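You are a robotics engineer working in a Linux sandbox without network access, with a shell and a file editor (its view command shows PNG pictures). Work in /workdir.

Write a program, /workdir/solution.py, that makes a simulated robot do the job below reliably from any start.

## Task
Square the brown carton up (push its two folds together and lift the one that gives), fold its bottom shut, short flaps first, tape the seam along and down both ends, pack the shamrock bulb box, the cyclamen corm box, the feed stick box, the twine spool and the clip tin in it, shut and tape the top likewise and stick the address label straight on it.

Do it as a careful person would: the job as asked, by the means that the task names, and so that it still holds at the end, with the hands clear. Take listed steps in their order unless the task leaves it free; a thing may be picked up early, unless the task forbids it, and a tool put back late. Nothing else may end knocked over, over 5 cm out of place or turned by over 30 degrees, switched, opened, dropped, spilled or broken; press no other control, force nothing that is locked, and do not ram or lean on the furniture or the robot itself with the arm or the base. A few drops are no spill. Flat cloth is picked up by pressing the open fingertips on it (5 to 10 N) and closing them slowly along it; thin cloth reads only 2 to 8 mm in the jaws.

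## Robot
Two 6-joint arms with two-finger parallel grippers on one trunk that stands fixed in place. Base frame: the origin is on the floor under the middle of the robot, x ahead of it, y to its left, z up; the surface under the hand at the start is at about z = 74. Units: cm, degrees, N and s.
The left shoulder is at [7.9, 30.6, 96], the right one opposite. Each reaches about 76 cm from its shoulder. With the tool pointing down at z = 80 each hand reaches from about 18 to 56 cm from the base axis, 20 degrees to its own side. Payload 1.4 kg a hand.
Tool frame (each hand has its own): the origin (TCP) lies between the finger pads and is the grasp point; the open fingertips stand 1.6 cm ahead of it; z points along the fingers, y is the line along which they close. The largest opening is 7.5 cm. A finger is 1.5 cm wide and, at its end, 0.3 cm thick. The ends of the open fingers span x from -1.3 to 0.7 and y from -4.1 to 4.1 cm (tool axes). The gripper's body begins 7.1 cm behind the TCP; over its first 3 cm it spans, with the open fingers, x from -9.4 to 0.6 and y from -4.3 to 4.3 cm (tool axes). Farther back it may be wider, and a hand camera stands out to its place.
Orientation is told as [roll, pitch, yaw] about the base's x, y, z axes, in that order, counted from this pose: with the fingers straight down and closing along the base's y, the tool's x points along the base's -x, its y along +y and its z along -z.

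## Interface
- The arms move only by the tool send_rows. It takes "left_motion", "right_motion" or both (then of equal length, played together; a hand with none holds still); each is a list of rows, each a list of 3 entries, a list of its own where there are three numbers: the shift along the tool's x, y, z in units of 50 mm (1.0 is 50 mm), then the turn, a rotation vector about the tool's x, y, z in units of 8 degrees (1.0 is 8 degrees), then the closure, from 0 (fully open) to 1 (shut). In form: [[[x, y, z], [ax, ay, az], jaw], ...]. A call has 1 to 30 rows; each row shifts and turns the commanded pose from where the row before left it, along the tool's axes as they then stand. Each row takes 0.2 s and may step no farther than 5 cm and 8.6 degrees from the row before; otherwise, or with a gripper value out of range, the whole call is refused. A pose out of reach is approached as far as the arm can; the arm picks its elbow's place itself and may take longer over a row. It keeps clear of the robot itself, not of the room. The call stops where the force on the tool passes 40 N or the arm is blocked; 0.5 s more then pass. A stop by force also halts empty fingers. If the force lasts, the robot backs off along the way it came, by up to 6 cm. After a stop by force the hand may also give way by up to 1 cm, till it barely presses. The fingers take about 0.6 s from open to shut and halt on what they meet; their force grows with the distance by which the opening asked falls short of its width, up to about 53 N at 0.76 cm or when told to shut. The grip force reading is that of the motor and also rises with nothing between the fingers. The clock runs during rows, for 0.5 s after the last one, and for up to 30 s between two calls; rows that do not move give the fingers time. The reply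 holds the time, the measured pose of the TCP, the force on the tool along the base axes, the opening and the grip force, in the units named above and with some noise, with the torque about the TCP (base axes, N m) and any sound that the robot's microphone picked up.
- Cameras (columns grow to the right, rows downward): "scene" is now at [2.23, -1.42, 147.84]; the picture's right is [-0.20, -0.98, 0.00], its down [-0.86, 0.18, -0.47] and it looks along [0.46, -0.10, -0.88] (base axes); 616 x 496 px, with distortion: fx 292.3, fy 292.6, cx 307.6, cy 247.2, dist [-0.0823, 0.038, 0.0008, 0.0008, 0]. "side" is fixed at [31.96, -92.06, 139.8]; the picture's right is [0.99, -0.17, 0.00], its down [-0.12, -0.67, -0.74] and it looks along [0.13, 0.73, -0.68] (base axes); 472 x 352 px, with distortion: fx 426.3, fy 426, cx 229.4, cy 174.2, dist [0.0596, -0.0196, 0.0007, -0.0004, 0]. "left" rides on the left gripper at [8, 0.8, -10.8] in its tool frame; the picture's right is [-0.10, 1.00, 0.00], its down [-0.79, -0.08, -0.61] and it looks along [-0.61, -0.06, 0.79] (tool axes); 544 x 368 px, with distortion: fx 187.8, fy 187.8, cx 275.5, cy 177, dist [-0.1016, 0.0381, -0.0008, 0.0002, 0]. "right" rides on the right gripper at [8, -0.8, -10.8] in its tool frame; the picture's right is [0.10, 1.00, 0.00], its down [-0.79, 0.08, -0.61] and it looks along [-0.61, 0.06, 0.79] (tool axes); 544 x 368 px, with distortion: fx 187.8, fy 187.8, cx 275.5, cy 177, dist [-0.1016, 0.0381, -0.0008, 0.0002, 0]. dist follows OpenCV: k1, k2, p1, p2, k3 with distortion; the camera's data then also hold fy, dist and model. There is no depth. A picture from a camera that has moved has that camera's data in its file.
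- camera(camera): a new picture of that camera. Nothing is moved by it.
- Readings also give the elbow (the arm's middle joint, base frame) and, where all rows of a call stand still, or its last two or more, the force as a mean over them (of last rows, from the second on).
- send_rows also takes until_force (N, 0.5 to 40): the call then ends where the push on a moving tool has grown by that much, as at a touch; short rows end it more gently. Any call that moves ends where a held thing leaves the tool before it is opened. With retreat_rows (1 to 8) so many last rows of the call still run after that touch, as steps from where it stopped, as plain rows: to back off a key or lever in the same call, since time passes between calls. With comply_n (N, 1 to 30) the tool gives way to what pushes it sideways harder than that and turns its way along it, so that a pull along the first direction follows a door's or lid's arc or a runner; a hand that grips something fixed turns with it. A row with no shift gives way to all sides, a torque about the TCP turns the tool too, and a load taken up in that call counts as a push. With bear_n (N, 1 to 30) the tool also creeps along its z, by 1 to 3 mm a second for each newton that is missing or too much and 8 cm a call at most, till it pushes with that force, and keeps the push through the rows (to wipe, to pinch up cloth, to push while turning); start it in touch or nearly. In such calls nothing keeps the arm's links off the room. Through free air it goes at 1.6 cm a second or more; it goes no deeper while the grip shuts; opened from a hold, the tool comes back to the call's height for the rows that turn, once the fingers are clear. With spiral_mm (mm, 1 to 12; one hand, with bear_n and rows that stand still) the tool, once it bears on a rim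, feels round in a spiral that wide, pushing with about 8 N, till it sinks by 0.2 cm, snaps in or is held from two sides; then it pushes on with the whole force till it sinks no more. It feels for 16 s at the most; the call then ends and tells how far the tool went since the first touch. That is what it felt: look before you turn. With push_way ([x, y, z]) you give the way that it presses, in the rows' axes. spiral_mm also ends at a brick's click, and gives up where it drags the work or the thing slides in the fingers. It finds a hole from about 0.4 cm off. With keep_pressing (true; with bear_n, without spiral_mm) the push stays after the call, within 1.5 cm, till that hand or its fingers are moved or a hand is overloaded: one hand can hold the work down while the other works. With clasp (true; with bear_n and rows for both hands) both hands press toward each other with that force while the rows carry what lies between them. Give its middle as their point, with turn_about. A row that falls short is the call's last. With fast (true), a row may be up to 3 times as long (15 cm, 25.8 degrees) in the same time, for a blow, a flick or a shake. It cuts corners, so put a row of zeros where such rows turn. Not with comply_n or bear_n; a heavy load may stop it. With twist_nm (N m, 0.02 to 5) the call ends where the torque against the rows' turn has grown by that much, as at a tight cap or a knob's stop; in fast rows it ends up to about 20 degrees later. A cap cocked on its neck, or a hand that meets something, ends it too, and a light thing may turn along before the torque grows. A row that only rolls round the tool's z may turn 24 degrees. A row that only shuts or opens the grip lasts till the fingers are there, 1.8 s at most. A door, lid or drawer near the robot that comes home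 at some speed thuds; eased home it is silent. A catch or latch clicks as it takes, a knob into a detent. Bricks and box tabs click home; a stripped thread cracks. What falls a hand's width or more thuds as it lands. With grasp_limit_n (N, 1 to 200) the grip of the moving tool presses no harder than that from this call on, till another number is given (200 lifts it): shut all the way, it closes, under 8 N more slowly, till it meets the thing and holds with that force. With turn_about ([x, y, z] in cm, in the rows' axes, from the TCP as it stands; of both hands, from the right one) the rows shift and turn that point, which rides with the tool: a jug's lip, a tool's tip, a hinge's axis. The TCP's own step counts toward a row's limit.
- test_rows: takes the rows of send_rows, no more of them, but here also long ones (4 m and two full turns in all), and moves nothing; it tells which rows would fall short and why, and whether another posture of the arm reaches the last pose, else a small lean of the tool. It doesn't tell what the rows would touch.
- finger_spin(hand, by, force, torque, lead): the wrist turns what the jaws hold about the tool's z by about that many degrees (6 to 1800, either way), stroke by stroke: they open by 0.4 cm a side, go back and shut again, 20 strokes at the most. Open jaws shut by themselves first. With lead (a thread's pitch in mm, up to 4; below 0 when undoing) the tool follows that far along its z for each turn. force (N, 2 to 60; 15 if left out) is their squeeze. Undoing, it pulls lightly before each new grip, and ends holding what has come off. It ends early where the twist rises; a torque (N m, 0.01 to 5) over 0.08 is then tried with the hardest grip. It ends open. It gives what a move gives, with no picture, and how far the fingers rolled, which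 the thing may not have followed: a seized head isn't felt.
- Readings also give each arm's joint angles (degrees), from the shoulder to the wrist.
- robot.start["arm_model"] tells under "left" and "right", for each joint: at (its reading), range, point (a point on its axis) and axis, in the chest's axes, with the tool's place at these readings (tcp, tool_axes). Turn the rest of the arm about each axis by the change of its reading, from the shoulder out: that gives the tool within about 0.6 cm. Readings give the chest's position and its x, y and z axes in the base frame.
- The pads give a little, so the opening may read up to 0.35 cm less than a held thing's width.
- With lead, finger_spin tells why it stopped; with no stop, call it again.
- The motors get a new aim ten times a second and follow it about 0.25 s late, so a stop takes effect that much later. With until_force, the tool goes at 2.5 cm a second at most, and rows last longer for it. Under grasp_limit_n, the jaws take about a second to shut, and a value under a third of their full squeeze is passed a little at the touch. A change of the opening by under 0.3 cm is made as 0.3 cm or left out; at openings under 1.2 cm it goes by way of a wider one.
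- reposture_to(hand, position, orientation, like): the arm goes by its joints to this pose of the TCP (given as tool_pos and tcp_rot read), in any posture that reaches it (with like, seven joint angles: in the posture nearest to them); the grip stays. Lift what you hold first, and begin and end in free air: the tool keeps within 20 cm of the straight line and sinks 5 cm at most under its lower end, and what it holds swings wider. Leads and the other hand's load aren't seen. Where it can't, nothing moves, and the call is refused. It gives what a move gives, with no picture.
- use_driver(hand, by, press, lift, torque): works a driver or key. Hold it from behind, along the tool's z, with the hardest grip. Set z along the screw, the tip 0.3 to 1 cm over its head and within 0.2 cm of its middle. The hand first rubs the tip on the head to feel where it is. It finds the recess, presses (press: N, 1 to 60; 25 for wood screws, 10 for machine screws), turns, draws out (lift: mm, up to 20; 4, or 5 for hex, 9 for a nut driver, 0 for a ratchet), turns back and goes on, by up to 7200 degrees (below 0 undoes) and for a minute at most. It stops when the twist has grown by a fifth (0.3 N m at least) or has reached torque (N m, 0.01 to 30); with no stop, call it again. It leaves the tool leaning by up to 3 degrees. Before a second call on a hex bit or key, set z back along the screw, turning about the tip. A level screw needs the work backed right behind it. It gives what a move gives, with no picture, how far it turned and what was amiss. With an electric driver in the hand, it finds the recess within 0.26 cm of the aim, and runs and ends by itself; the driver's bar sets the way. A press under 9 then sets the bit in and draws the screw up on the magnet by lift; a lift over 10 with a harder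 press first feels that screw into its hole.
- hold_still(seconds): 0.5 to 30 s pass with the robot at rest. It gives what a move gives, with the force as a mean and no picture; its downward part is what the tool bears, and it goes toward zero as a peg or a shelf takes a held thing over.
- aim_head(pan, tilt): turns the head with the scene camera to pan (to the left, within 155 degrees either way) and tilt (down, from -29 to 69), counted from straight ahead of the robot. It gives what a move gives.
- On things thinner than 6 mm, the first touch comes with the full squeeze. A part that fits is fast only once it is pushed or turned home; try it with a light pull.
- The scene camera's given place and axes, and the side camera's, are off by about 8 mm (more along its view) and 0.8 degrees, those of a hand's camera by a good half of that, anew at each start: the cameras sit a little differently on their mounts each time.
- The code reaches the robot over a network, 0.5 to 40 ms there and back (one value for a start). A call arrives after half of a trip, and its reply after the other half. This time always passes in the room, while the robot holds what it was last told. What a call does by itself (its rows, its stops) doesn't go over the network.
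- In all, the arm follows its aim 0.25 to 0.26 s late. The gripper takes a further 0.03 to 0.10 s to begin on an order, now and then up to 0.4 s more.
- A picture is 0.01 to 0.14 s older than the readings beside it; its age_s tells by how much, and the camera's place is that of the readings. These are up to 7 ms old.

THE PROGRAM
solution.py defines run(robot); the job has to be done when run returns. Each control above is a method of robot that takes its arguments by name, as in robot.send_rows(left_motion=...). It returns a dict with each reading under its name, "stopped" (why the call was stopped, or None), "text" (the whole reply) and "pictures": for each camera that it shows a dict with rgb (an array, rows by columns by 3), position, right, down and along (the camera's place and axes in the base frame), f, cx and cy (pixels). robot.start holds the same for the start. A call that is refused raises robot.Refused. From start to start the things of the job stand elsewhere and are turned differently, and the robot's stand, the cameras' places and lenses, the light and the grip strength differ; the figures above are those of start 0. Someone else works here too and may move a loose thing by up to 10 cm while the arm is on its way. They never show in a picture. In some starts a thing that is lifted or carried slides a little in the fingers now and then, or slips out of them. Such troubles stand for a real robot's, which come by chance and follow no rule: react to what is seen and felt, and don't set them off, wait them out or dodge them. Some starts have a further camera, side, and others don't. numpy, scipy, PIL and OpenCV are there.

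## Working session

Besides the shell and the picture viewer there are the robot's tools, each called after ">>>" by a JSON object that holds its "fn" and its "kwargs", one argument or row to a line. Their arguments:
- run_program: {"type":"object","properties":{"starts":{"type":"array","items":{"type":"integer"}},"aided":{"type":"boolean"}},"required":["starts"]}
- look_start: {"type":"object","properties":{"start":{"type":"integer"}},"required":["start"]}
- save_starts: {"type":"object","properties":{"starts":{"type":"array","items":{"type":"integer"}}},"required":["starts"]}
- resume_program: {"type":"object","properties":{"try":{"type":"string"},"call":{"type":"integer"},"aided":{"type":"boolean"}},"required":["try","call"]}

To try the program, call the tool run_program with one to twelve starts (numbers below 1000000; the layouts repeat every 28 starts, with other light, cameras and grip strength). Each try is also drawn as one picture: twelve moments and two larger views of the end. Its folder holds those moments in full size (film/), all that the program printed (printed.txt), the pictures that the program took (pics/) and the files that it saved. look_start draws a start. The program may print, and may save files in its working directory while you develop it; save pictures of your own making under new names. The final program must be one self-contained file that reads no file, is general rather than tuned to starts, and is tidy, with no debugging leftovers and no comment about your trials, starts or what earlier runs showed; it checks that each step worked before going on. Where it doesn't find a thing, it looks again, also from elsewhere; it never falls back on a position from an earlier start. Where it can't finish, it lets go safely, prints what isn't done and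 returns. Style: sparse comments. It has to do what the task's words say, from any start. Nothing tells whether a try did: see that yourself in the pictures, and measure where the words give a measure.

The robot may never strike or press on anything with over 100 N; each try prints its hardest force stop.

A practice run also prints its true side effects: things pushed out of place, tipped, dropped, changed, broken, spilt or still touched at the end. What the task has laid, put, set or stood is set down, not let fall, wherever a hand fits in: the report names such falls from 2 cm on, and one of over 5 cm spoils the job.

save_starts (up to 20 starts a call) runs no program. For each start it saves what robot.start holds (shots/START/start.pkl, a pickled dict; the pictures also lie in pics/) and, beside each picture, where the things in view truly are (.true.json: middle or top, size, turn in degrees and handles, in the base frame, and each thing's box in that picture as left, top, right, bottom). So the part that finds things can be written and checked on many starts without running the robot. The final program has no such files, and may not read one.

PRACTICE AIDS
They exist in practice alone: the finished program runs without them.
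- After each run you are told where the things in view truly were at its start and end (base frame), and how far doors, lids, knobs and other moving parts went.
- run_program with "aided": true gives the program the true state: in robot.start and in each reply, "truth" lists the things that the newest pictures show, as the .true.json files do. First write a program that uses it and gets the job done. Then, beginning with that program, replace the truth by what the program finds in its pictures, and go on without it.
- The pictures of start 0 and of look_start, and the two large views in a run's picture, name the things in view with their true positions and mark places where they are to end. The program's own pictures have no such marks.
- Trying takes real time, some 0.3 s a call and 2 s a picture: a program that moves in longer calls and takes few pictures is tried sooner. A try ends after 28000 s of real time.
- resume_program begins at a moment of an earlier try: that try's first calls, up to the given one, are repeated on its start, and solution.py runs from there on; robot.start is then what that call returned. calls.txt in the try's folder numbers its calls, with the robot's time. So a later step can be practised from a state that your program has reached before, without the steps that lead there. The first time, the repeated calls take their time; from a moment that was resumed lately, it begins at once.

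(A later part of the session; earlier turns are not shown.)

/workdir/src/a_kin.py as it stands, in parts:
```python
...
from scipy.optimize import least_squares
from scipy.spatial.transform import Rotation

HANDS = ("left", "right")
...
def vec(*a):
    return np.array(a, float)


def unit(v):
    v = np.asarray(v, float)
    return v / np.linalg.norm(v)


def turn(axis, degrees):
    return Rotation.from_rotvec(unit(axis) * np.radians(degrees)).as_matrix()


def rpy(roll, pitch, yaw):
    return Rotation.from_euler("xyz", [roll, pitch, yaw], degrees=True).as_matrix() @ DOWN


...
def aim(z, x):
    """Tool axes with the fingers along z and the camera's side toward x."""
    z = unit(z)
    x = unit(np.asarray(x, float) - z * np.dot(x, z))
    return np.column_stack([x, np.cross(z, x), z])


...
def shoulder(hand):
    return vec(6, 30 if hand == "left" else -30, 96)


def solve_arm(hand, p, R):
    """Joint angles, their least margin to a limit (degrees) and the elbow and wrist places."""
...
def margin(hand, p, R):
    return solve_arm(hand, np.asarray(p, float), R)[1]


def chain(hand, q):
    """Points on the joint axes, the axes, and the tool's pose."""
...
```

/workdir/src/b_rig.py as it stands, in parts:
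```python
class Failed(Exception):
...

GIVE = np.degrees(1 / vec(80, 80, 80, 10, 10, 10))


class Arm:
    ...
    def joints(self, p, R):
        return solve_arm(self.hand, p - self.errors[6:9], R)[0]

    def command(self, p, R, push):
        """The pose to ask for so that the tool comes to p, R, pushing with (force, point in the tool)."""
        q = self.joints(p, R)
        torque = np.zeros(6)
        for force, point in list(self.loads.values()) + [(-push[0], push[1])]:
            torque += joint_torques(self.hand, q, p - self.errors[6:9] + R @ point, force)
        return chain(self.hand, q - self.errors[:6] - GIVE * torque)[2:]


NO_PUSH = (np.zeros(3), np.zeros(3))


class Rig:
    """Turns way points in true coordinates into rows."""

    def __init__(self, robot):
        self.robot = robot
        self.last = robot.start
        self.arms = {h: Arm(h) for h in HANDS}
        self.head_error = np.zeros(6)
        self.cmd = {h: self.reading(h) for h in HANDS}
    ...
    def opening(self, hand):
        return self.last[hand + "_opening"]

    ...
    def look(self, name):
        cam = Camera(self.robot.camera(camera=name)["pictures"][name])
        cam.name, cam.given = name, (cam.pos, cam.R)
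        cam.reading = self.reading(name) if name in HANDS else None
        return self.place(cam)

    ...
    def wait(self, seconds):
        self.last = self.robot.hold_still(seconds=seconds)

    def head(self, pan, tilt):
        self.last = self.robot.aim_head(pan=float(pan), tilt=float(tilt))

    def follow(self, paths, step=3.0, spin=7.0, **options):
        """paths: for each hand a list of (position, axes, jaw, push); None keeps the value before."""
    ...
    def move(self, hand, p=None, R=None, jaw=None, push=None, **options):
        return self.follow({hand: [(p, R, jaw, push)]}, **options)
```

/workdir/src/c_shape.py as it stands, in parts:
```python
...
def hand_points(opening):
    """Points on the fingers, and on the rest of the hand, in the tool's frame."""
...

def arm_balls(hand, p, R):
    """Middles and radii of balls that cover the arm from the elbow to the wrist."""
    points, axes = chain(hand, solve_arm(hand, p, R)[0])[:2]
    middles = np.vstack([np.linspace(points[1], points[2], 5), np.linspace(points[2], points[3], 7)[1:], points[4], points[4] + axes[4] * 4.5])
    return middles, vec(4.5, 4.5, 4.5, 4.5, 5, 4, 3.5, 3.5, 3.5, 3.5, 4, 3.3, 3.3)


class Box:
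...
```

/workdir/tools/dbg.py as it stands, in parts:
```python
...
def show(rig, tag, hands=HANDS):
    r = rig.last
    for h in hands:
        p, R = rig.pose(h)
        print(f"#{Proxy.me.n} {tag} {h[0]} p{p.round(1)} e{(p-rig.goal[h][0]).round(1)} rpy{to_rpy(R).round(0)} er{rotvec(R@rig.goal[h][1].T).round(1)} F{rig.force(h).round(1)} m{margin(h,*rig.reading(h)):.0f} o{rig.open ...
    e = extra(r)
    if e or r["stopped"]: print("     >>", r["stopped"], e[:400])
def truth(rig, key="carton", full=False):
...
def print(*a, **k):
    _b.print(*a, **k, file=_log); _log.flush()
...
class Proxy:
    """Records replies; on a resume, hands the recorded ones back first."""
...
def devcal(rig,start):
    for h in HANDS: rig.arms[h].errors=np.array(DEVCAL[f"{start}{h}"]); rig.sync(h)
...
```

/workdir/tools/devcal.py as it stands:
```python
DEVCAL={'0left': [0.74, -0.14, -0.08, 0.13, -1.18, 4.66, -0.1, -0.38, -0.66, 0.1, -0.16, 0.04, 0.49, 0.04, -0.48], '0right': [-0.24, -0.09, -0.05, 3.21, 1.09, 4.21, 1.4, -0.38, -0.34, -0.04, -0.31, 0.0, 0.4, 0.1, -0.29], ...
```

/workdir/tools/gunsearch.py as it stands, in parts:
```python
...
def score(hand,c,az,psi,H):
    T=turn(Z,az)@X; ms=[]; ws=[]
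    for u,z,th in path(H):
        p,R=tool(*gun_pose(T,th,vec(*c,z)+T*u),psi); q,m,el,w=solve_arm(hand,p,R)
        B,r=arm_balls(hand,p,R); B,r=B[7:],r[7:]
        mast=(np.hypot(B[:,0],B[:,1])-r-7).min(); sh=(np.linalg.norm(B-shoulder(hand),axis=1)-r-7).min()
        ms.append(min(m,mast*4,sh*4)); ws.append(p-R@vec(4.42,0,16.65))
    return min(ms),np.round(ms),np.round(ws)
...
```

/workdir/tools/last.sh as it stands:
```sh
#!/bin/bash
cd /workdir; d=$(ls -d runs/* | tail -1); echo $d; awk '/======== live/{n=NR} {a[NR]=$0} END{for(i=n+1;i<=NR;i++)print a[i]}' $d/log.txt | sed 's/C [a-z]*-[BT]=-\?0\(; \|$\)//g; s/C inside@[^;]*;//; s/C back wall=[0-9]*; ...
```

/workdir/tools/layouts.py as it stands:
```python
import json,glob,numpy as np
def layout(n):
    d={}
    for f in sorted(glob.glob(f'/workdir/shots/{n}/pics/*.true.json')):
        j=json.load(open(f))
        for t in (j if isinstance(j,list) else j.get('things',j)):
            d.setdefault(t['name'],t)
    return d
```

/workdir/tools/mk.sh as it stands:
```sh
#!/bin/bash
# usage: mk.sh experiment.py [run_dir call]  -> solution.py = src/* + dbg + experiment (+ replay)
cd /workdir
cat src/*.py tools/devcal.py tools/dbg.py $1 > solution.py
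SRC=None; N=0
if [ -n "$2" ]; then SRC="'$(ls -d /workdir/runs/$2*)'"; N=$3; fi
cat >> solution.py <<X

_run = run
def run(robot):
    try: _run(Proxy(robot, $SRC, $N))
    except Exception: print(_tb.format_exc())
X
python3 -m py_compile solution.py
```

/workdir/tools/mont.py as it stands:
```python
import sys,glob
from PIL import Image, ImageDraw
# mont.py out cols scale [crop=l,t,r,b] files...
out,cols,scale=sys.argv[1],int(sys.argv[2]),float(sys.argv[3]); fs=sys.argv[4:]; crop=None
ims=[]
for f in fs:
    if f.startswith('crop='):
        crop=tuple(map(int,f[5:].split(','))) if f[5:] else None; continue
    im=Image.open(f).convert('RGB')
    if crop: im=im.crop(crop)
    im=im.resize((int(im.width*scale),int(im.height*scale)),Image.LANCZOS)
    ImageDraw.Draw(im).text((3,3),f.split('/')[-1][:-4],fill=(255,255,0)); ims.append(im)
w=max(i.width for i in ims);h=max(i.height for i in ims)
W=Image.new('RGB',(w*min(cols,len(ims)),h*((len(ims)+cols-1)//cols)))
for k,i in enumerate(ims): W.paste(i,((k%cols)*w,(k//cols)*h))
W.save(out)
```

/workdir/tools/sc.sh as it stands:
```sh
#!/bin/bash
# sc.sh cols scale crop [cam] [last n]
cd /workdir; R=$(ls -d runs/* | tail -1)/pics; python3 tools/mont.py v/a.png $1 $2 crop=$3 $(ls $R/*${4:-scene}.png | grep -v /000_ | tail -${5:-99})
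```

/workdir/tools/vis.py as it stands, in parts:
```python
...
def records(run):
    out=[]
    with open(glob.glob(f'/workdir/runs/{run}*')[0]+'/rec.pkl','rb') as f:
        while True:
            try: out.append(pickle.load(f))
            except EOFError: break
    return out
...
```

View /workdir/v/a.png

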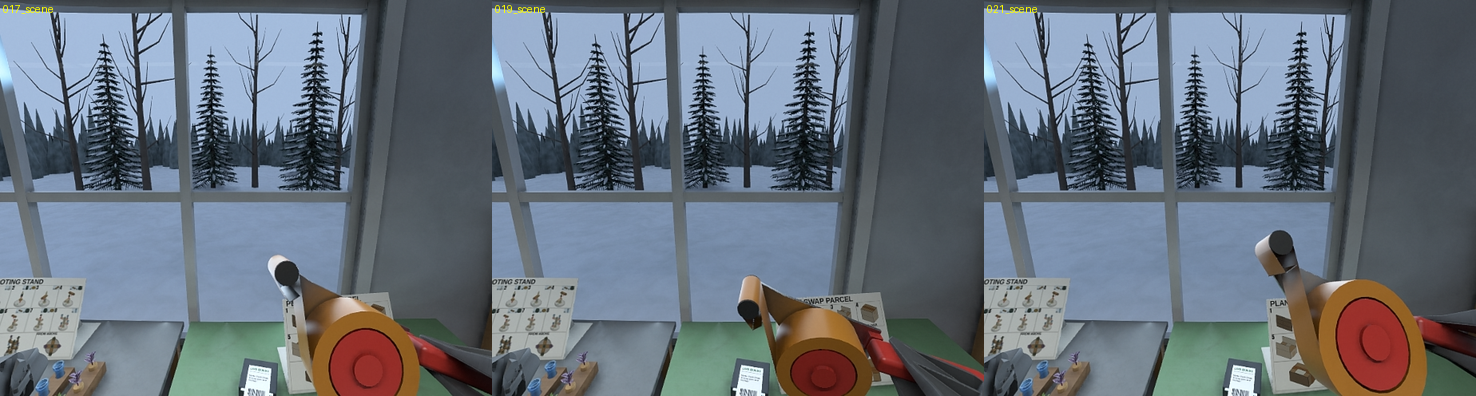

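```bash
cd /workdir; cat > src/d_plan.py <<'EOF'


PLATFORM = Box((0, 0, 76), np.eye(3), (32, 100, 20))
MAST = Box((0, 0, 115), np.eye(3), (12, 12, 70))
LOWEST = vec(-115, -80, 27, -80, -79, -109)
HIGHEST = vec(115, 108, 166, 80, 79, 109)


class Room:
    """What the arms have to keep clear of, and free paths among it."""

    def __init__(self, rig):
        self.rig = rig
        self.boxes = {}
        self.held = {h: np.zeros((0, 3)) for h in HANDS}
        self.rng = np.random.default_rng(0)

    def checker(self, hand, opening, skip=()):
        """A function that gives the least gap for true joint angles."""
        other = HANDS[hand == "left"]
        own = np.vstack([*hand_points(opening), self.held[hand]])
        boxes = [b for name, b in self.boxes.items() if not name.startswith(tuple(skip))] + [PLATFORM, MAST]
        axes = np.hstack([b.axes for b in boxes])
        middles = np.hstack([b.middle @ b.axes for b in boxes])
        halves = np.hstack([b.half for b in boxes])
        p, R = self.rig.goal[other][:2]
        balls, radii = arm_balls(other, self.rig.arms[other].joints(p, R))
        rest = np.vstack([*hand_points(7.5), self.held[other]])[::4] @ R.T + p
        balls = np.vstack([balls, rest, shoulder(hand) - Z * 2, shoulder(hand) - Z * 8])
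        radii = np.r_[radii + 1, np.full(len(rest), 1.5), 5, 5]
        shift = self.rig.arms[hand].errors[6:9]

        def gap(q):
            p, R = chain(hand, q)[2:]
            arm, thick = arm_balls(hand, q)
            points = np.vstack([arm[5:], own @ R.T + p]) + shift
            thick = np.r_[thick[5:], np.zeros(len(own))]
            d = (np.abs(points @ axes - middles) - halves).reshape(len(points), -1, 3)
            d = np.sqrt((np.maximum(d, 0) ** 2).sum(-1)) + np.minimum(d.max(-1), 0)
            return min((d.min(1) - thick).min(), (cdist(points, balls) - radii - thick[:, None]).min())
        return gap

    def gap(self, hand, p, R, opening=7.5, skip=()):
        return self.checker(hand, opening, skip)(self.rig.arms[hand].joints(p, R))

    def path(self, hand, q0, q1, gap, wanted):
        zero = self.rig.arms[hand].errors[:6]
        low, high = np.minimum(LOWEST + zero, np.minimum(q0, q1)), np.maximum(HIGHEST + zero, np.maximum(q0, q1))
        weight = vec(1, 1, 0.8, 0.45, 0.35, 0.3)
        ends = [(q, min(wanted, gap(q)) - 0.25) for q in (q0, q1)]

        def length(a, b):
            return np.linalg.norm((a - b) * weight, axis=-1)

        def free(a, b):
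            count = int(length(a, b) / 1.5) + 2
            for i in self.rng.permutation(count):
                q = a + (b - a) * i / (count - 1)
                if gap(q) < min([wanted] + [g + 0.15 * length(q, e) for e, g in ends]):
                    return False
            return True

        route = [q0, q1] if free(q0, q1) else None
        trees = [[[q0]], [[q1]]]
        for attempt in range(3000):
            if route:
                break
            tree, other = trees[attempt % 2], trees[1 - attempt % 2]
            target = np.clip(q0 + (q1 - q0) * self.rng.random(6) + self.rng.normal(size=6) * (8 + attempt / 25) / weight, low, high)
            near = min(tree, key=lambda branch: length(branch[-1], target))
            target = near[-1] + (target - near[-1]) * min(1, self.rng.uniform(4, 30) / length(near[-1], target))
            if free(near[-1], target):
                tree.append(near + [target])
                near = min(other, key=lambda branch: length(branch[-1], target))
                if free(target, near[-1]):
                    route = (tree[-1] + near[::-1])[::1 - 2 * (attempt % 2)]
        if not route:
            raise Failed(f"no free way for the {hand} arm")
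        for _ in range(40 if len(route) > 2 else 0):
            if len(route) > 2:
                i, j = np.sort(self.rng.choice(len(route) - 1, 2, replace=False))
                a, b = (route[k] + (route[k + 1] - route[k]) * self.rng.random() for k in (i, j))
                if free(a, b):
                    route = route[:i + 1] + [a, b] + route[j + 1:]
        along = np.r_[0, np.cumsum([max(length(a, b), np.abs(a - b).max() * 0.5) + 1e-9 for a, b in zip(route, route[1:])])]
        stations = np.linspace(0, along[-1], int(along[-1] / 3) + 2)[1:]
        return np.column_stack([np.interp(stations, along, column) for column in np.array(route).T])

    def travel(self, hand, p, R, jaw=None, wanted=3.0, skip=()):
        rig, arm = self.rig, self.rig.arms[hand]
        jaw = rig.goal[hand][2] if jaw is None else jaw
        if arm.reach(p, R) < 4.2:
            raise Failed(f"the {hand} arm does not reach {np.round(p)}")
        gap = self.checker(hand, max(rig.opening(hand), 7.5 * (1 - jaw)), skip)
        route = self.path(hand, arm.joints(*rig.goal[hand][:2]), arm.joints(p, R), gap, wanted)
        poses = [chain(hand, q)[2:] for q in route]
        if not rig.follow({hand: [(at + arm.errors[6:9], axes, jaw, NO_PUSH) for at, axes in poses]}, step=4.8, spin=8.3):
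            raise Failed(f"the {hand} arm was stopped on its way: {rig.last['stopped']}")
EOF
python3 - <<'EOF'
import re
p='/workdir/src/c_shape.py'; s=open(p).read()
s=s.replace("def arm_balls(hand, p, R):","def arm_balls(hand, q):").replace("chain(hand, solve_arm(hand, p, R)[0])[:2]","chain(hand, q)[:2]")
open(p,'w').write(s)
p='/workdir/src/a_kin.py'; s=open(p).read()
s=s.replace("from scipy.spatial.transform import Rotation","from scipy.spatial.distance import cdist\nfrom scipy.spatial.transform import Rotation")
open(p,'w').write(s)
p='/workdir/src/b_rig.py'; s=open(p).read()
s=s.replace('''        return chain(self.hand, q - self.errors[:6] - GIVE * torque)[2:]
''','''        return chain(self.hand, q - self.errors[:6] - GIVE * torque)[2:]

    def reach(self, p, R, push=NO_PUSH):
        """How many degrees the nearest joint stays from its limit."""
        plain = margin(self.hand, p - self.errors[6:9], R)
        return plain if plain < -5 else min(plain + 6, margin(self.hand, *self.command(p, R, push)))
''').replace('''NO_PUSH = (np.zeros(3), np.zeros(3))


class Rig''','class Rig').replace("GIVE = np.degrees(1 / vec(80, 80, 80, 10, 10, 10))\n","GIVE = np.degrees(1 / vec(80, 80, 80, 10, 10, 10))\nNO_PUSH = (np.zeros(3), np.zeros(3))\n")
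open(p,'w').write(s)
EOF
sed -i 's/B,r=arm_balls(hand,p,R)/B,r=arm_balls(hand,q)/' tools/gunsearch.py
cat > /tmp/t.py <<'EOF'
exec(open('/workdir/tools/vis.py').read())
exec(open('/workdir/tools/layouts.py').read())
for k,v in layout(4).items(): print(k,{a:b for a,b in v.items() if a not in('name','box')})
import glob
for r in records('009_start4')+records('023'):
    t=[x for x in r[2].get('truth',[]) if 'gun' in x['name'] or 'tape' in x['name'] or 'feeder' in x['name']]
    if t: print(t); break
EOF
python3 /tmp/t.py; tail -30 runs/023_start4/*.txt | cut -c1-400 | head -60; ls runs/023_start4
```

```text
brown carton {'centre': [49.5, -6.5, 74.2], 'size': [24.0, 10.1, 0.4], 'yaw': -90.0, 'tilt': 0, 'foot_top_z': [74.0, 74.3]}
shamrock bulb box {'centre': [50.2, 33.1, 76.0], 'size': [7.5, 4.8, 4.0], 'yaw': 86.0, 'tilt': 0, 'foot_top_z': [74.0, 78.0]}
brown carton inside {'top': [45.0, -6.5, 82.8], 'size': [22.8, 15.8], 'yaw': -90.0}
cyclamen corm box {'centre': [58.4, 27.0, 76.0], 'size': [7.5, 4.8, 4.0], 'yaw': 121.0, 'tilt': 0, 'foot_top_z': [74.0, 78.0]}
feed stick box {'centre': [41.2, 25.3, 75.2], 'size': [9.0, 4.2, 2.4], 'yaw': 130.0, 'tilt': 0, 'foot_top_z': [74.0, 76.4]}
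twine spool {'centre': [69.4, 27.5, 75.9], 'size': [4.8, 4.8, 3.8], 'yaw': 145.0, 'tilt': 0, 'foot_top_z': [74.0, 77.8]}
clip tin {'centre': [39.6, 13.8, 75.5], 'size': [5.4, 5.4, 3.0], 'yaw': -174.0, 'tilt': 0, 'foot_top_z': [74.0, 77.0]}
address label {'centre': [59.0, 14.0, 81.5], 'size': [7.6, 11.4, 0.0], 'yaw': -90.0, 'tilt': 0, 'foot_top_z': [81.4, 81.6]}
brown carton front bottom flap {'centre': [40.1, -6.5, 74.2], 'handles': [[36.6, -2.6, 74.2]], 'moves': 'turns', 'axis': [0.0, 1.0, 0.0], 'pivot': [44.4, -6.5, 74.2], 'now': 0.0, 'shut_open': [90.0, 0.0]}
brown carton left bottom flap {'centre': [40.5, -3.0, 74.9], 'handles': [[37.0, -5.7, 75.0]], 'moves': 'turns', 'axis': [0.0, -1.0, 0.03], 'pivot': [44.8, -3.0, 74.9], 'now': 0.0, 'shut_open': [90.0, 0.0]}
brown carton back bottom flap {'centre': [40.1, -23.5, 75.2], 'handles': [[36.6, -27.4, 75.2]], 'moves': 'turns', 'axis': [0.0, -1.0, 0.0], 'pivot': [44.4, -23.5, 75.2], 'now': 0.0, 'shut_open': [90.0, 0.0]}
brown carton left wall {'centre': [49.5, -3.0, 74.9], 'moves': 'turns', 'axis': [-1.0, 0.0, 0.0], 'pivot': [49.5, -11.5, 75.0], 'now': 2.0, 'shut_open': [90.0, 0.0]}
brown carton right bottom flap {'centre': [40.5, -27.0, 74.5], 'handles': [[37.0, -24.3, 74.4]], 'moves': 'turns', 'axis': [0.0, 1.0, -0.03], 'pivot': [44.8, -27.0, 74.5], 'now': -0.0, 'shut_open': [90.0, 0.0]}
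brown carton back wall {'centre': [49.5, -23.5, 75.2], 'moves': 'turns', 'axis': [-1.0, 0.0, 0.0], 'pivot': [49.5, -35.5, 75.0], 'now': 178.0, 'shut_open': [90.0, 0.0]}
spider plantlet {'centre': [49.9, 73.3, 79.8], 'size': [4.5, 4.8, 10.3], 'yaw': 90.0, 'tilt': 0, 'foot_top_z': [74.7, 85.0]}
brown carton right wall {'centre': [49.5, -27.0, 74.5], 'moves': 'turns', 'axis': [-1.0, 0.0, 0.0], 'pivot': [49.5, -18.5, 74.3], 'now': 2.0, 'shut_open': [90.0, 0.0]}
[{'name': 'red tape gun', 'centre': [50.4, -49.1, 76.9], 'size': [30.7, 12.5, 5.8], 'yaw': 10.0, 'tilt': 0, 'foot_top_z': [74.0, 79.8], 'handles': [[41.5, -52.4, 76.9]]}]
calls.txt
film
film.png
log.txt
pics
printed.txt
rec.pkl
solution.pytail: option used in invalid context -- 3
```

```bash
cd /workdir; cat >> tools/dbg.py <<'EOF'

CAM_AT=vec(8,0,-10.8); CAM_WAY=unit(vec(-.61,0,.79))
def observe(room,hand,eye,target):
    best=None
    for a in range(0,360,10):
        d=unit(target-eye); C=aim(d,turn(d,a)@np.cross(d,Z+vec(.01,0,0))); R=C@aim(CAM_WAY,X).T; p=eye-R@CAM_AT
        m=min(room.rig.arms[hand].reach(p,R),25,room.gap(hand,p,R)*4)
        if best is None or m>best[0]: best=(m,p,R)
    print('observe',best[0]); room.travel(hand,*best[1:])
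def room4(rig):
    room=Room(rig)
    room.boxes['table']=Box((65,-15,70),np.eye(3),(70,120,8))
    room.boxes['feeder']=Box((61,14,77.8),np.eye(3),(15,12,7.6))
    room.boxes['poster']=Box((80,-20,90),np.eye(3),(16,50,34))
    room.boxes['items']=Box((53,27,76),np.eye(3),(38,32,4))
    return room
EOF
cat > exp/e11.py <<'EOF'
ROLLER=vec(14.15,-5.05,0)
_a=np.radians(np.arange(0,360,30))
GUN_POINTS=np.vstack([np.column_stack([3.9+5.25*np.cos(_a),1+5.25*np.sin(_a),z+0*_a]) for z in(-2.9,2.9)]+[[(15.3,-5,z),(14.15,-6.2,z),(13.2,-2.4,z),(-15.3,-1.65,z/2)] for z in(-2.9,2.9)])
def gun_pose(T,th,roller):
    a=np.radians(th); gx=-Z*np.cos(a)+T*np.sin(a); gz=np.cross(Z,T); G=np.column_stack([gx,np.cross(gz,gx),gz])
    return roller-G@ROLLER,G
STD=(vec(-6.4,-1.65,.1),rpy(0,-45,0)); FLIP=(vec(-6.4,-1.65,-.3),turn(Y,-15)@rpy(0,0,180))
def run(robot):
    rig=Rig(robot); devcal(rig,4); room=room4(rig); h='right'; arm=rig.arms[h]
    rig.head(-25,52)
    def tool(g,G,grip): return g+G@grip[0],G@grip[1]
    def take(g,G,grip):
        p,R=tool(g,G,grip)
        room.boxes['gun']=Box(g+G@vec(6,0,0),G,(19,12.5,5.8))
        room.travel(h,p+Z*8-R[:,2]*2,R,.25); rig.move(h,p,R,step=1.5); rig.move(h,jaw=1); show(rig,'took',[h]); del room.boxes['gun']
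        room.held[h]=(GUN_POINTS-grip[0])@grip[1]
        arm.loads['gun']=(-Z*4.2,(vec(1,-.5,0)-grip[0])@grip[1])
        rig.move(h,p+Z*5,step=1); show(rig,'lift',[h]); rig.look('scene'); truth(rig,'gun')
    g,G=vec(50.4,-49.1,76.9),turn(Z,10)
    take(g,G,STD)
    G=turn(Z,-112); g=vec(43,-44,76.9)-G@STD[0]*vec(1,1,0); p,R=tool(g,G,STD)
    room.travel(h,p+Z*4,R); rig.move(h,p,step=1); del arm.loads['gun']; rig.move(h,p,step=1); show(rig,'set',[h])
    rig.move(h,jaw=.25); rig.move(h,p+Z*8,step=2); room.held[h]=np.zeros((0,3)); rig.look('scene'); truth(rig,'gun'); print(g)
    take(g,G,FLIP)
    T=Y
    def at(y,z,th): return tool(*gun_pose(T,th,vec(49.5,y,z)),FLIP)
    room.travel(h,*at(-32,82,-10)); show(rig,'over',[h]); rig.head(-10,52); rig.look('scene'); truth(rig,'gun',True)
    observe(room,'left',vec(33,0,85),vec(49,-20,78)); rig.look('left')
EOF
tools/mk.sh exp/e11.py
```

```text
(no output)
```

>>> {"fn": "run_program", "kwargs": {
  "starts": [4],
  "aided": true
}}

```text
start 4: the program ran to its end; ended at 51 s after 24 calls; force stops 0; side effects: sp gun is still touched; picture: runs/024_start4/film.png
truly, at the start (base frame, cm): brown carton middle [49.5, -6.5, 74.2], turned -90.0 degrees; shamrock bulb box middle [50.2, 33.1, 76.0], turned 86.0 degrees; brown carton inside top [45.0, -6.5, 82.8], turned -90.0 degrees; cyclamen corm box middle [58.4, 27.0, 76.0], turned 121.0 degrees; feed stick box middle [41.2, 25.3, 75.2], turned 130.0 degrees; twine spool middle [69.4, 27.5, 75.9], turned 145.0 degrees; clip tin middle [39.6, 13.8, 75.5], turned -174.0 degrees; address label middle [59.0, 14.0, 81.5], turned -90.0 degrees; brown carton front bottom flap middle [40.1, -6.5, 74.2], turned to 0.0 degrees (shut 90.0, open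 0.0); brown carton left bottom flap middle [40.5, -3.0, 74.9], turned to 0.0 degrees (shut 90.0, open 0.0); brown carton back bottom flap middle [40.1, -23.5, 75.2], turned to 0.0 degrees (shut 90.0, open 0.0); brown carton left wall middle [49.5, -3.0, 74.9], turned to 2.0 degrees (shut 90.0, open 0.0); brown carton right bottom flap middle [40.5, -27.0, 74.5], turned to -0.0 degrees (shut 90.0, open 0.0); brown carton back wall middle [49.5, -23.5, 75.2], turned to 178.0 degrees (shut 90.0, open 0.0); spider plantlet middle [49.9, 73.3, 79.8], turned 90.0 degrees; brown carton right wall middle [49.5, -27.0, 74.5], turned to 2.0 degrees (shut 90.0, open 0.0)
truly, at the end (base frame, cm): shamrock bulb box middle [50.2, 33.1, 76.0], turned 86.0 degrees; brown carton inside top [45.0, -6.5, 82.8], turned -90.0 degrees; cyclamen corm box middle [58.4, 27.0, 76.0], turned 121.0 degrees; feed stick box middle [41.2, 25.3, 75.2], turned 130.0 degrees; twine spool middle [69.4, 27.5, 75.9], turned 145.0 degrees; clip tin middle [39.6, 13.8, 75.5], turned -174.0 degrees; address label middle [59.0, 14.0, 81.5], turned -90.0 degrees; brown carton front bottom flap middle [40.1, -6.5, 74.2], turned to -0.0 degrees (shut 90.0, open 0.0); red tape gun middle [49.7, -34.2, 96.1], turned -93.0 degrees; brown carton left bottom flap middle [40.5, -3.0, 74.9], turned to 0.0 degrees (shut 90.0, open 0.0); brown carton left wall middle [49.5, -3.0, 74.9], turned to 2.0 degrees (shut 90.0, open 0.0); brown carton back bottom flap middle [40.1, -23.5, 75.2], turned to 0.0 degrees (shut 90.0, open 0.0); brown carton back wall middle [49.5, -23.5, 75.2], turned to 178.0 degrees (shut 90.0, open 0.0); brown carton right bottom flap middle [40.5, -27.0, 74.5], turned to -0.0 degrees (shut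 90.0, open 0.0); brown carton front top flap middle [58.9, -6.5, 74.2], turned to -0.0 degrees (shut 90.0, open 0.0); brown carton left top flap middle [58.5, -3.0, 74.9], turned to 0.0 degrees (shut 90.0, open 0.0)
truly, parts that move: brown carton front bottom flap turns from 90 (shut) to 0 (open) degrees: 0 at the start, 0 to 0 on the way, -0 at the end; brown carton left bottom flap turns from 90 (shut) to 0 (open) degrees: 0 at the start, 0 to 0 on the way, 0 at the end; brown carton back bottom flap turns from 90 (shut) to 0 (open) degrees: 0 at the start, 0 to 0 on the way, 0 at the end; brown carton left wall turns from 90 (shut) to 0 (open) degrees: 2 at the start, 2 to 2 on the way, 2 at the end; brown carton right bottom flap turns from 90 (shut) to 0 (open) degrees: -0 at the start, -0 to -0 on the way, -0 at the end; brown carton back wall turns from 90 (shut) to 0 (open) degrees: 178 at the start, 178 to 178 on the way, 178 at the end; brown carton right wall turns from 90 (shut) to 0 (open) degrees: 2 at the start, 2 to 2 on the way, 2 at the end; brown carton right top flap turns from 90 (shut) to 0 (open) degrees: -0 at the start, -0 to -0 on the way, -0 at the end
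```

```bash
cd /workdir; tools/last.sh; R=$(ls -d runs/* | tail -1); python3 tools/mont.py v/a.png 3 0.7 $(ls $R/pics/*.png | grep -v /000_)
```

```text
runs/024_start4
#4 took r p[ 44.5 -52.   77.3] e[ 0.1 -0.1  0.3] rpy[ -1. -45.  10.] er[-0.3 -0.3  0.1] F[-1.   0.3  0.3] m57 o2.17
#5 lift r p[ 44.2 -51.9  81.6] e[-0.2 -0.1 -0.4] rpy[  0. -45.  10.] er[0.1 0.3 0. ] F[-2.2  1.3 -5.7] m57 o2.17
     T: red tape gun@[50.1, -48.7, 81.0] y9.0 t1
#9 set r p[ 42.7 -44.2  77.4] e[-0.3 -0.2  0.4] rpy[  -1.  -45. -111.] er[0.2 0.8 0.2] F[-4.1  0.9  2.4] m11 o2.17
     T: red tape gun@[42.3, -50.4, 76.9] y-112.0 t0
[ 42.13 -50.55  76.9 ]
#16 took r p[ 43.  -43.9  76.8] e[-0.   0.1  0.2] rpy[ 0. 15. 68.] er[-0.2  0.1 -0.1] F[-1.1  0.4  1.2] m41 o2.17
#17 lift r p[ 42.6 -44.   81.2] e[-0.4 -0.  -0.4] rpy[ 0. 15. 68.] er[-0.3  0.6  0.2] F[ 0.5  1.2 -5. ] m37 o2.17
     T: red tape gun@[42.0, -50.5, 81.1] y-112.0 t0
#19 over r p[ 49.9 -31.6 102.7] e[ 0.1  0.1 -0.1] rpy[-33. -72.  32.] er[0.1 0.3 0.2] F[-0.1  2.  -4. ] m43 o2.17
    {'name': 'red tape gun', 'centre': [49.7, -34.2, 96.2], 'size': [30.7, 12.5, 5.8], 'yaw': -93.0, 'tilt': 89, 'foot_top_z': [80.0, 112.4], 'handles': [[49.8, -30.9, 105.1]]}
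observe 21.872241858982534
```

View /workdir/v/a.png

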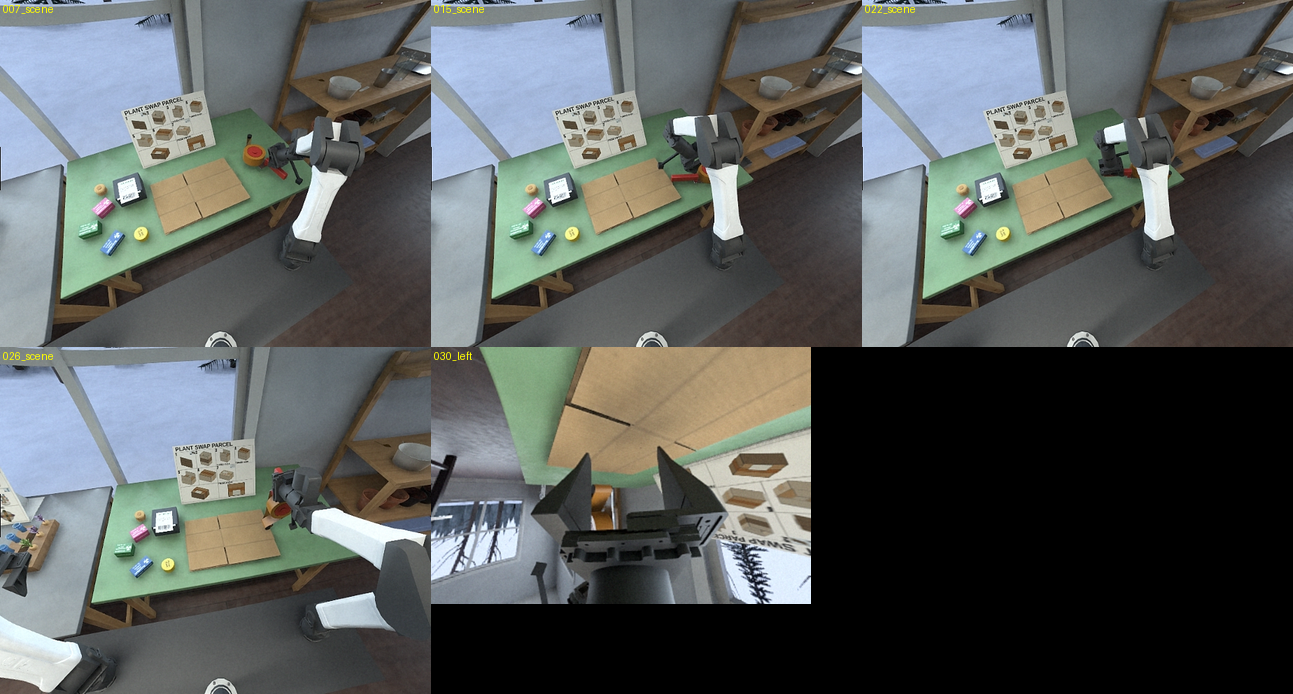

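```bash
cd /workdir; sed -i 's/CAM_WAY=unit(vec(-.61,0,.79))/CAM_WAY=unit(vec(-.2,0,.98))/' tools/dbg.py
python3 - <<'EOF'
s=open('/workdir/exp/e11.py').read()
s=s[:s.index("    observe(room")]+'''    observe(room,'left',vec(31,-2,86),vec(49,-22,78))
    def pics(tag): rig.wait(.5); show(rig,tag,[h]); rig.look('left'); truth(rig,'gun'); truth(rig,'carton inside')
    PT=(ROLLER-FLIP[0])@FLIP[1]
    rig.move(h,*at(-32,77,-10),step=1); pics('near')
    rig.move(h,*at(-32,76.6,-10),push=(-Z*8,PT),step=.3); pics('press')
    rig.move(h,*at(-24,76.6,-10),step=.7); pics('roll')
    rig.move(h,*at(-14,76.6,-10),step=.7); pics('roll')
    for th in(20,35,48,56):
        rig.move(h,*at(-14,76.6,th),spin=3); pics(f'th{th}')
    rig.move(h,*at(-13,82,56),push=NO_PUSH,step=1); pics('up')
    print([t['name'] for t in Proxy.me.newest['truth']])
'''
open('/workdir/exp/e11.py','w').write(s)
EOF
cat runs/024_start4/calls.txt | tail -8 | cut -c1-100; tools/mk.sh exp/e11.py 024 21
```

```text
17 35.8 s send_rows
18 35.8 s camera
19 41.7 s send_rows
20 42.9 s aim_head
21 42.9 s camera
22 47.2 s send_rows
23 51.1 s send_rows
24 51.1 s camera
```

>>> {"fn": "resume_program", "kwargs": {
  "try": "024_start4",
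  "call": 21,
  "aided": true
}}

```text
start 4: the program ran to its end; ended at 80 s after 29 calls; force stops 0; side effects: sp gun is still touched; picture: runs/025_start4/film.png
truly, at the start (base frame, cm): brown carton middle [49.5, -6.5, 74.2], turned -90.0 degrees; shamrock bulb box middle [50.2, 33.1, 76.0], turned 86.0 degrees; brown carton inside top [45.0, -6.5, 82.8], turned -90.0 degrees; cyclamen corm box middle [58.4, 27.0, 76.0], turned 121.0 degrees; feed stick box middle [41.2, 25.3, 75.2], turned 130.0 degrees; twine spool middle [69.4, 27.5, 75.9], turned 145.0 degrees; clip tin middle [39.6, 13.8, 75.5], turned -174.0 degrees; address label middle [59.0, 14.0, 81.5], turned -90.0 degrees; brown carton front bottom flap middle [40.1, -6.5, 74.2], turned to 0.0 degrees (shut 90.0, open 0.0); brown carton left bottom flap middle [40.5, -3.0, 74.9], turned to 0.0 degrees (shut 90.0, open 0.0); brown carton back bottom flap middle [40.1, -23.5, 75.2], turned to 0.0 degrees (shut 90.0, open 0.0); brown carton left wall middle [49.5, -3.0, 74.9], turned to 2.0 degrees (shut 90.0, open 0.0); brown carton right bottom flap middle [40.5, -27.0, 74.5], turned to -0.0 degrees (shut 90.0, open 0.0); brown carton back wall middle [49.5, -23.5, 75.2], turned to 178.0 degrees (shut 90.0, open 0.0); spider plantlet middle [49.9, 73.3, 79.8], turned 90.0 degrees; brown carton right wall middle [49.5, -27.0, 74.5], turned to 2.0 degrees (shut 90.0, open 0.0)
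truly, at the end (base frame, cm): brown carton middle [49.5, -6.5, 74.2], turned -90.0 degrees; shamrock bulb box middle [50.2, 33.1, 76.0], turned 86.0 degrees; brown carton inside top [45.0, -6.5, 82.8], turned -90.0 degrees; cyclamen corm box middle [58.4, 27.0, 76.0], turned 121.0 degrees; feed stick box middle [41.2, 25.3, 75.2], turned 130.0 degrees; twine spool middle [69.4, 27.5, 75.9], turned 145.0 degrees; clip tin middle [39.6, 13.8, 75.5], turned -174.0 degrees; address label middle [59.0, 14.0, 81.5], turned -90.0 degrees; red tape gun middle [49.2, -27.7, 85.7], turned 97.0 degrees; brown carton front bottom flap middle [40.1, -6.5, 74.2], turned to 0.0 degrees (shut 90.0, open 0.0); brown carton left bottom flap middle [40.5, -3.0, 74.9], turned to 0.0 degrees (shut 90.0, open 0.0); brown carton left wall middle [49.5, -3.0, 74.9], turned to 2.0 degrees (shut 90.0, open 0.0); brown carton right wall middle [49.5, -27.0, 74.5], turned to 2.0 degrees (shut 90.0, open 0.0); brown carton back wall middle [49.5, -23.5, 75.2], turned to 178.0 degrees (shut 90.0, open 0.0); brown carton right top flap middle [58.5, -27.0, 74.5], turned to 0.0 degrees (shut 90.0, open 0.0); brown carton back bottom flap middle [40.1, -23.5, 75.2], turned to 0.0 degrees (shut 90.0, open 0.0)
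truly, parts that move: brown carton front bottom flap turns from 90 (shut) to 0 (open) degrees: 0 at the start, 0 to 0 on the way, 0 at the end; brown carton left bottom flap turns from 90 (shut) to 0 (open) degrees: 0 at the start, 0 to 0 on the way, 0 at the end; brown carton back bottom flap turns from 90 (shut) to 0 (open) degrees: 0 at the start, 0 to 0 on the way, 0 at the end; brown carton left wall turns from 90 (shut) to 0 (open) degrees: 2 at the start, 2 to 2 on the way, 2 at the end; brown carton right bottom flap turns from 90 (shut) to 0 (open) degrees: -0 at the start, -0 to -0 on the way, -0 at the end; brown carton back wall turns from 90 (shut) to 0 (open) degrees: 178 at the start, 178 to 178 on the way, 178 at the end; brown carton right wall turns from 90 (shut) to 0 (open) degrees: 2 at the start, 2 to 2 on the way, 2 at the end; brown carton right top flap turns from 90 (shut) to 0 (open) degrees: -0 at the start, -0 to -0 on the way, 0 at the end
```

```bash
cd /workdir; tools/last.sh; tools/sc.sh 3 1.3 120,0,440,200 left
```

```text
runs/025_start4
    {'name': 'red tape gun', 'centre': [49.7, -34.2, 96.2], 'size': [30.7, 12.5, 5.8], 'yaw': -93.0, 'tilt': 89, 'foot_top_z': [80.0, 112.4], 'handles': [[49.8, -30.9, 105.1]]}
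observe 25
#25 near r p[ 49.6 -31.8  98. ] e[-0.2 -0.   0.2] rpy[-34. -72.  33.] er[ 0.1  0.  -0. ] F[-0.1  0.4 -3.3] m35 o2.17
     T: red tape gun@[49.5, -34.3, 91.5] y-91.0 t90
     T: C inside@[45.0, -6.5, 82.8] y-90.0 tNone
#28 press r p[ 49.6 -31.6  97.1] e[-0.2  0.2 -0.3] rpy[-31. -71.  30.] er[0.3 1.2 0.1] F[-0.  -0.3  4.3] m35 o2.17
     T: red tape gun@[49.4, -34.3, 90.9] y-95.0 t89
     T: C inside@[45.0, -6.8, 83.3] y-90.0 tNone
#31 roll r p[ 49.8 -24.6  97.3] e[-0.  -0.8 -0.2] rpy[-39. -71.  36.] er[-2.1  0.3 -1.1] F[-0.7 -1.8  4. ] m37 o2.17
     T: red tape gun@[49.6, -27.8, 91.2] y-91.0 t90
     T: C inside@[45.0, -6.8, 83.3] y-90.0 tNone
#34 roll r p[ 49.8 -14.5  97.6] e[-0.  -0.7  0.1] rpy[-38. -71.  36.] er[-1.5  0.2 -0.8] F[-0.4 -1.2  5.1] m47 o2.17
     T: red tape gun@[49.7, -17.6, 91.4] y-90.0 t90
     T: C inside@[45.0, -6.5, 82.8] y-90.0 tNone
#37 th20 r p[ 49.9 -24.6  94.9] e[ 0.1 -0.3  0.2] rpy[ 54. -66. -52.] er[-1.  -0.5 -1.1] F[0.4 0.1 4.2] m31 o2.17
     T: red tape gun@[49.9, -23.8, 88.2] y87.0 t91
     T: C inside@[45.0, -6.5, 82.8] y-90.0 tNone
#40 th35 r p[ 50.  -29.2  91.7] e[ 0.2 -0.6  0.2] rpy[ 69. -54. -66.] er[-1.3 -0.4 -1.3] F[ 0.3 -0.5  4.5] m28 o2.17
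     T: red tape gun@[50.0, -26.8, 85.4] y88.0 t90
     T: C inside@[45.0, -6.5, 82.8] y-90.0 tNone
#43 th48 r p[ 50.3 -31.8  89.5] e[ 0.5 -0.2  1.7] rpy[ 81. -46. -73.] er[-4.5 -4.8  0.3] F[-2.6  0.1  8.8] m11 o2.17
     T: red tape gun@[50.5, -28.1, 83.8] y88.0 t93
     T: C inside@[45.0, -6.8, 83.3] y-90.0 tNone
#46 th56 r p[ 50.7 -33.4  88.6] e[ 0.9 -0.4  3.4] rpy[ 88. -39. -77.] er[-4.6 -7.9 -0.2] F[-2.8 -0.1 11.6] m-1 o2.17
     T: red tape gun@[50.6, -29.1, 83.6] y92.0 t94
     T: C inside@[45.0, -6.8, 83.3] y-90.0 tNone
#49 up r p[ 50.  -32.2  90.8] e[ 0.2 -0.2  0.1] rpy[ 81. -33. -72.] er[-0.4 -0.5 -0.1] F[ 0.6 -0.2 -5.3] m17 o2.17
     T: red tape gun@[49.2, -27.7, 85.7] y97.0 t86
     T: C inside@[45.0, -6.5, 82.8] y-90.0 tNone
['brown carton', 'shamrock bulb box', 'brown carton inside', 'cyclamen corm box', 'feed stick box', 'twine spool', 'clip tin', 'address label', 'red tape gun', 'brown carton front bottom flap', 'brown carton left bottom flap', 'brown carton left wall', 'brown carton right wall', 'brown carton back wall', 'brown carton right top flap', 'brown carton back bottom flap']
```

View /workdir/v/a.png

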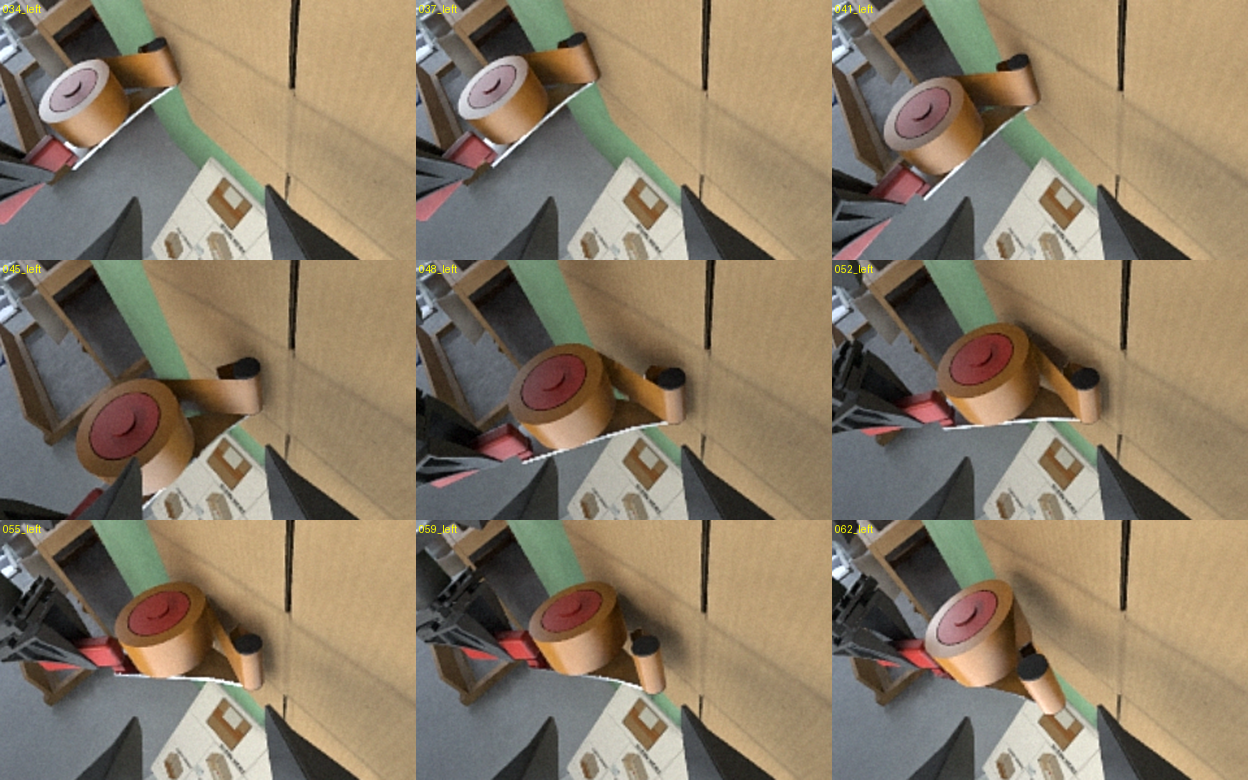

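```bash
cd /workdir; python3 - <<'EOF'
s=open('/workdir/exp/e11.py').read()
s=s[:s.index("    observe(room")]+'''    rig.move(h,*at(-15,92,-10)); c=vec(49.5,-15,92)
    del room.boxes['items']
    import builtins
    for eye in(vec(32,-11,91),vec(38,-2,86),vec(50,2,86)):
        try: observe(room,'left',eye,c); rig.wait(.5); rig.look('left')
        except Failed as e: print(e)
    rig.move(h,*at(-15,92,45)); rig.look('left')
    rig.move(h,*at(-15,100,-75)); rig.look('left')
'''
open('/workdir/exp/e12.py','w').write(s)
EOF
tools/mk.sh exp/e12.py 024 21
python3 - <<'EOF'
from PIL import Image
ims=[Image.open(f'/workdir/runs/008_start0/pics/{n}_scene.png').crop(b).resize((400,400),Image.LANCZOS) for n,b in(('017',(320,305,420,405)),('019',(280,330,380,430)),('021',(320,275,420,375)))]
W=Image.new('RGB',(1200,400))
for i,m in enumerate(ims): W.paste(m,(400*i,0))
W.save('/workdir/v/b.png')
EOF
```

```text
(no output)
```

View /workdir/v/b.png

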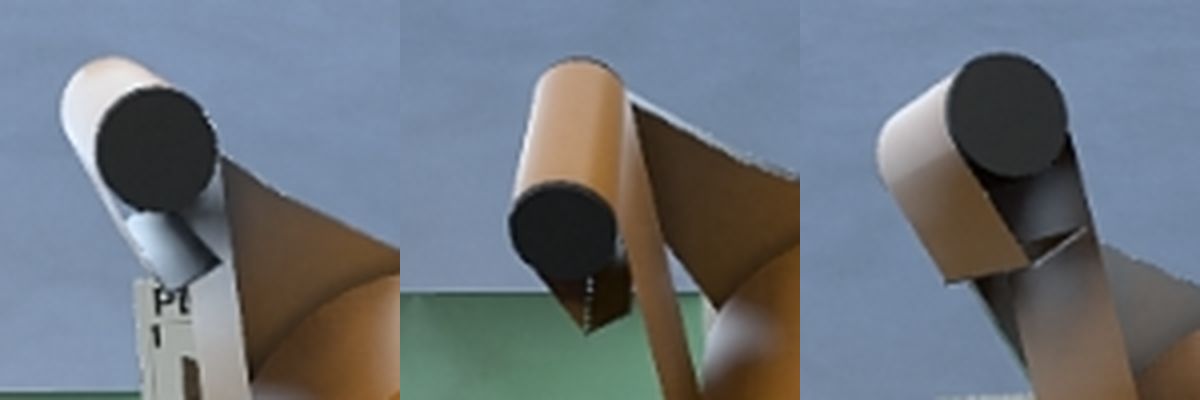

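```bash
cd /workdir; ls runs/025_start4/film; python3 - <<'EOF'
from PIL import Image
import glob
f=sorted(glob.glob('/workdir/runs/025_start4/film/*'))
print(Image.open('/workdir/runs/025_start4/film.png').size,[Image.open(x).size for x in f[-3:]])
im=Image.open('/workdir/runs/025_start4/film.png'); w,h=im.size
im.crop((0,int(h*.6),w,h)).save('/workdir/v/b.png')
EOF
```

```text
00_0s.png
01_8s.png
02_19s.png
03_31s.png
04_42s.png
05_43s.png
06_48s.png
07_54s.png
08_60s.png
09_71s.png
10_77s.png
11_80s.png
(1280, 1000) [(640, 400), (640, 400), (640, 400)]
```

View /workdir/v/b.png

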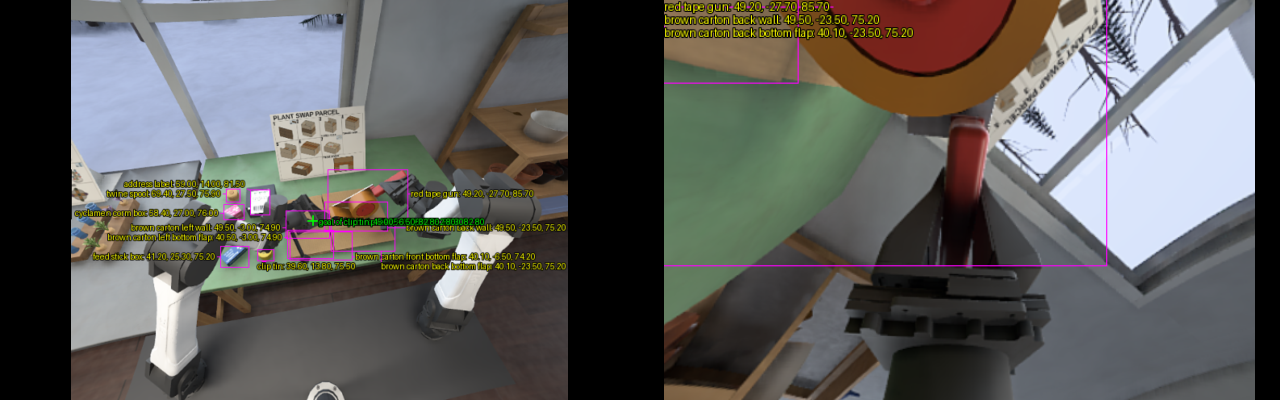

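```bash
cd /workdir; python3 - <<'EOF'
s=open('/workdir/exp/e11.py').read()
s=s[:s.index("    observe(room")]+'''    observe(room,'left',vec(31,-8,84),vec(49,-22,77))
    def pics(tag): rig.wait(.5); show(rig,tag,[h]); rig.look('left')
    PT=(ROLLER-FLIP[0])@FLIP[1]
    for th,F,y0,y1 in((32,10,-24,-14),(0,20,-26,-14),(-40,12,-26,-16),(10,10,-14,-24)):
        rig.move(h,*at(y0,80,th),push=NO_PUSH); rig.move(h,*at(y0,77,th),step=1)
        rig.move(h,*at(y0,76.5,th),push=(-Z*F,PT),step=.2); rig.wait(2); pics('press')
        rig.move(h,*at(y1,76.5,th),step=.7); pics('roll')
        rig.move(h,*at(y1+1,80,th),push=NO_PUSH,step=1); pics('up')
'''
open('/workdir/exp/e12.py','w').write(s)
EOF
tools/mk.sh exp/e12.py 024 21
```

```text
(no output)
```

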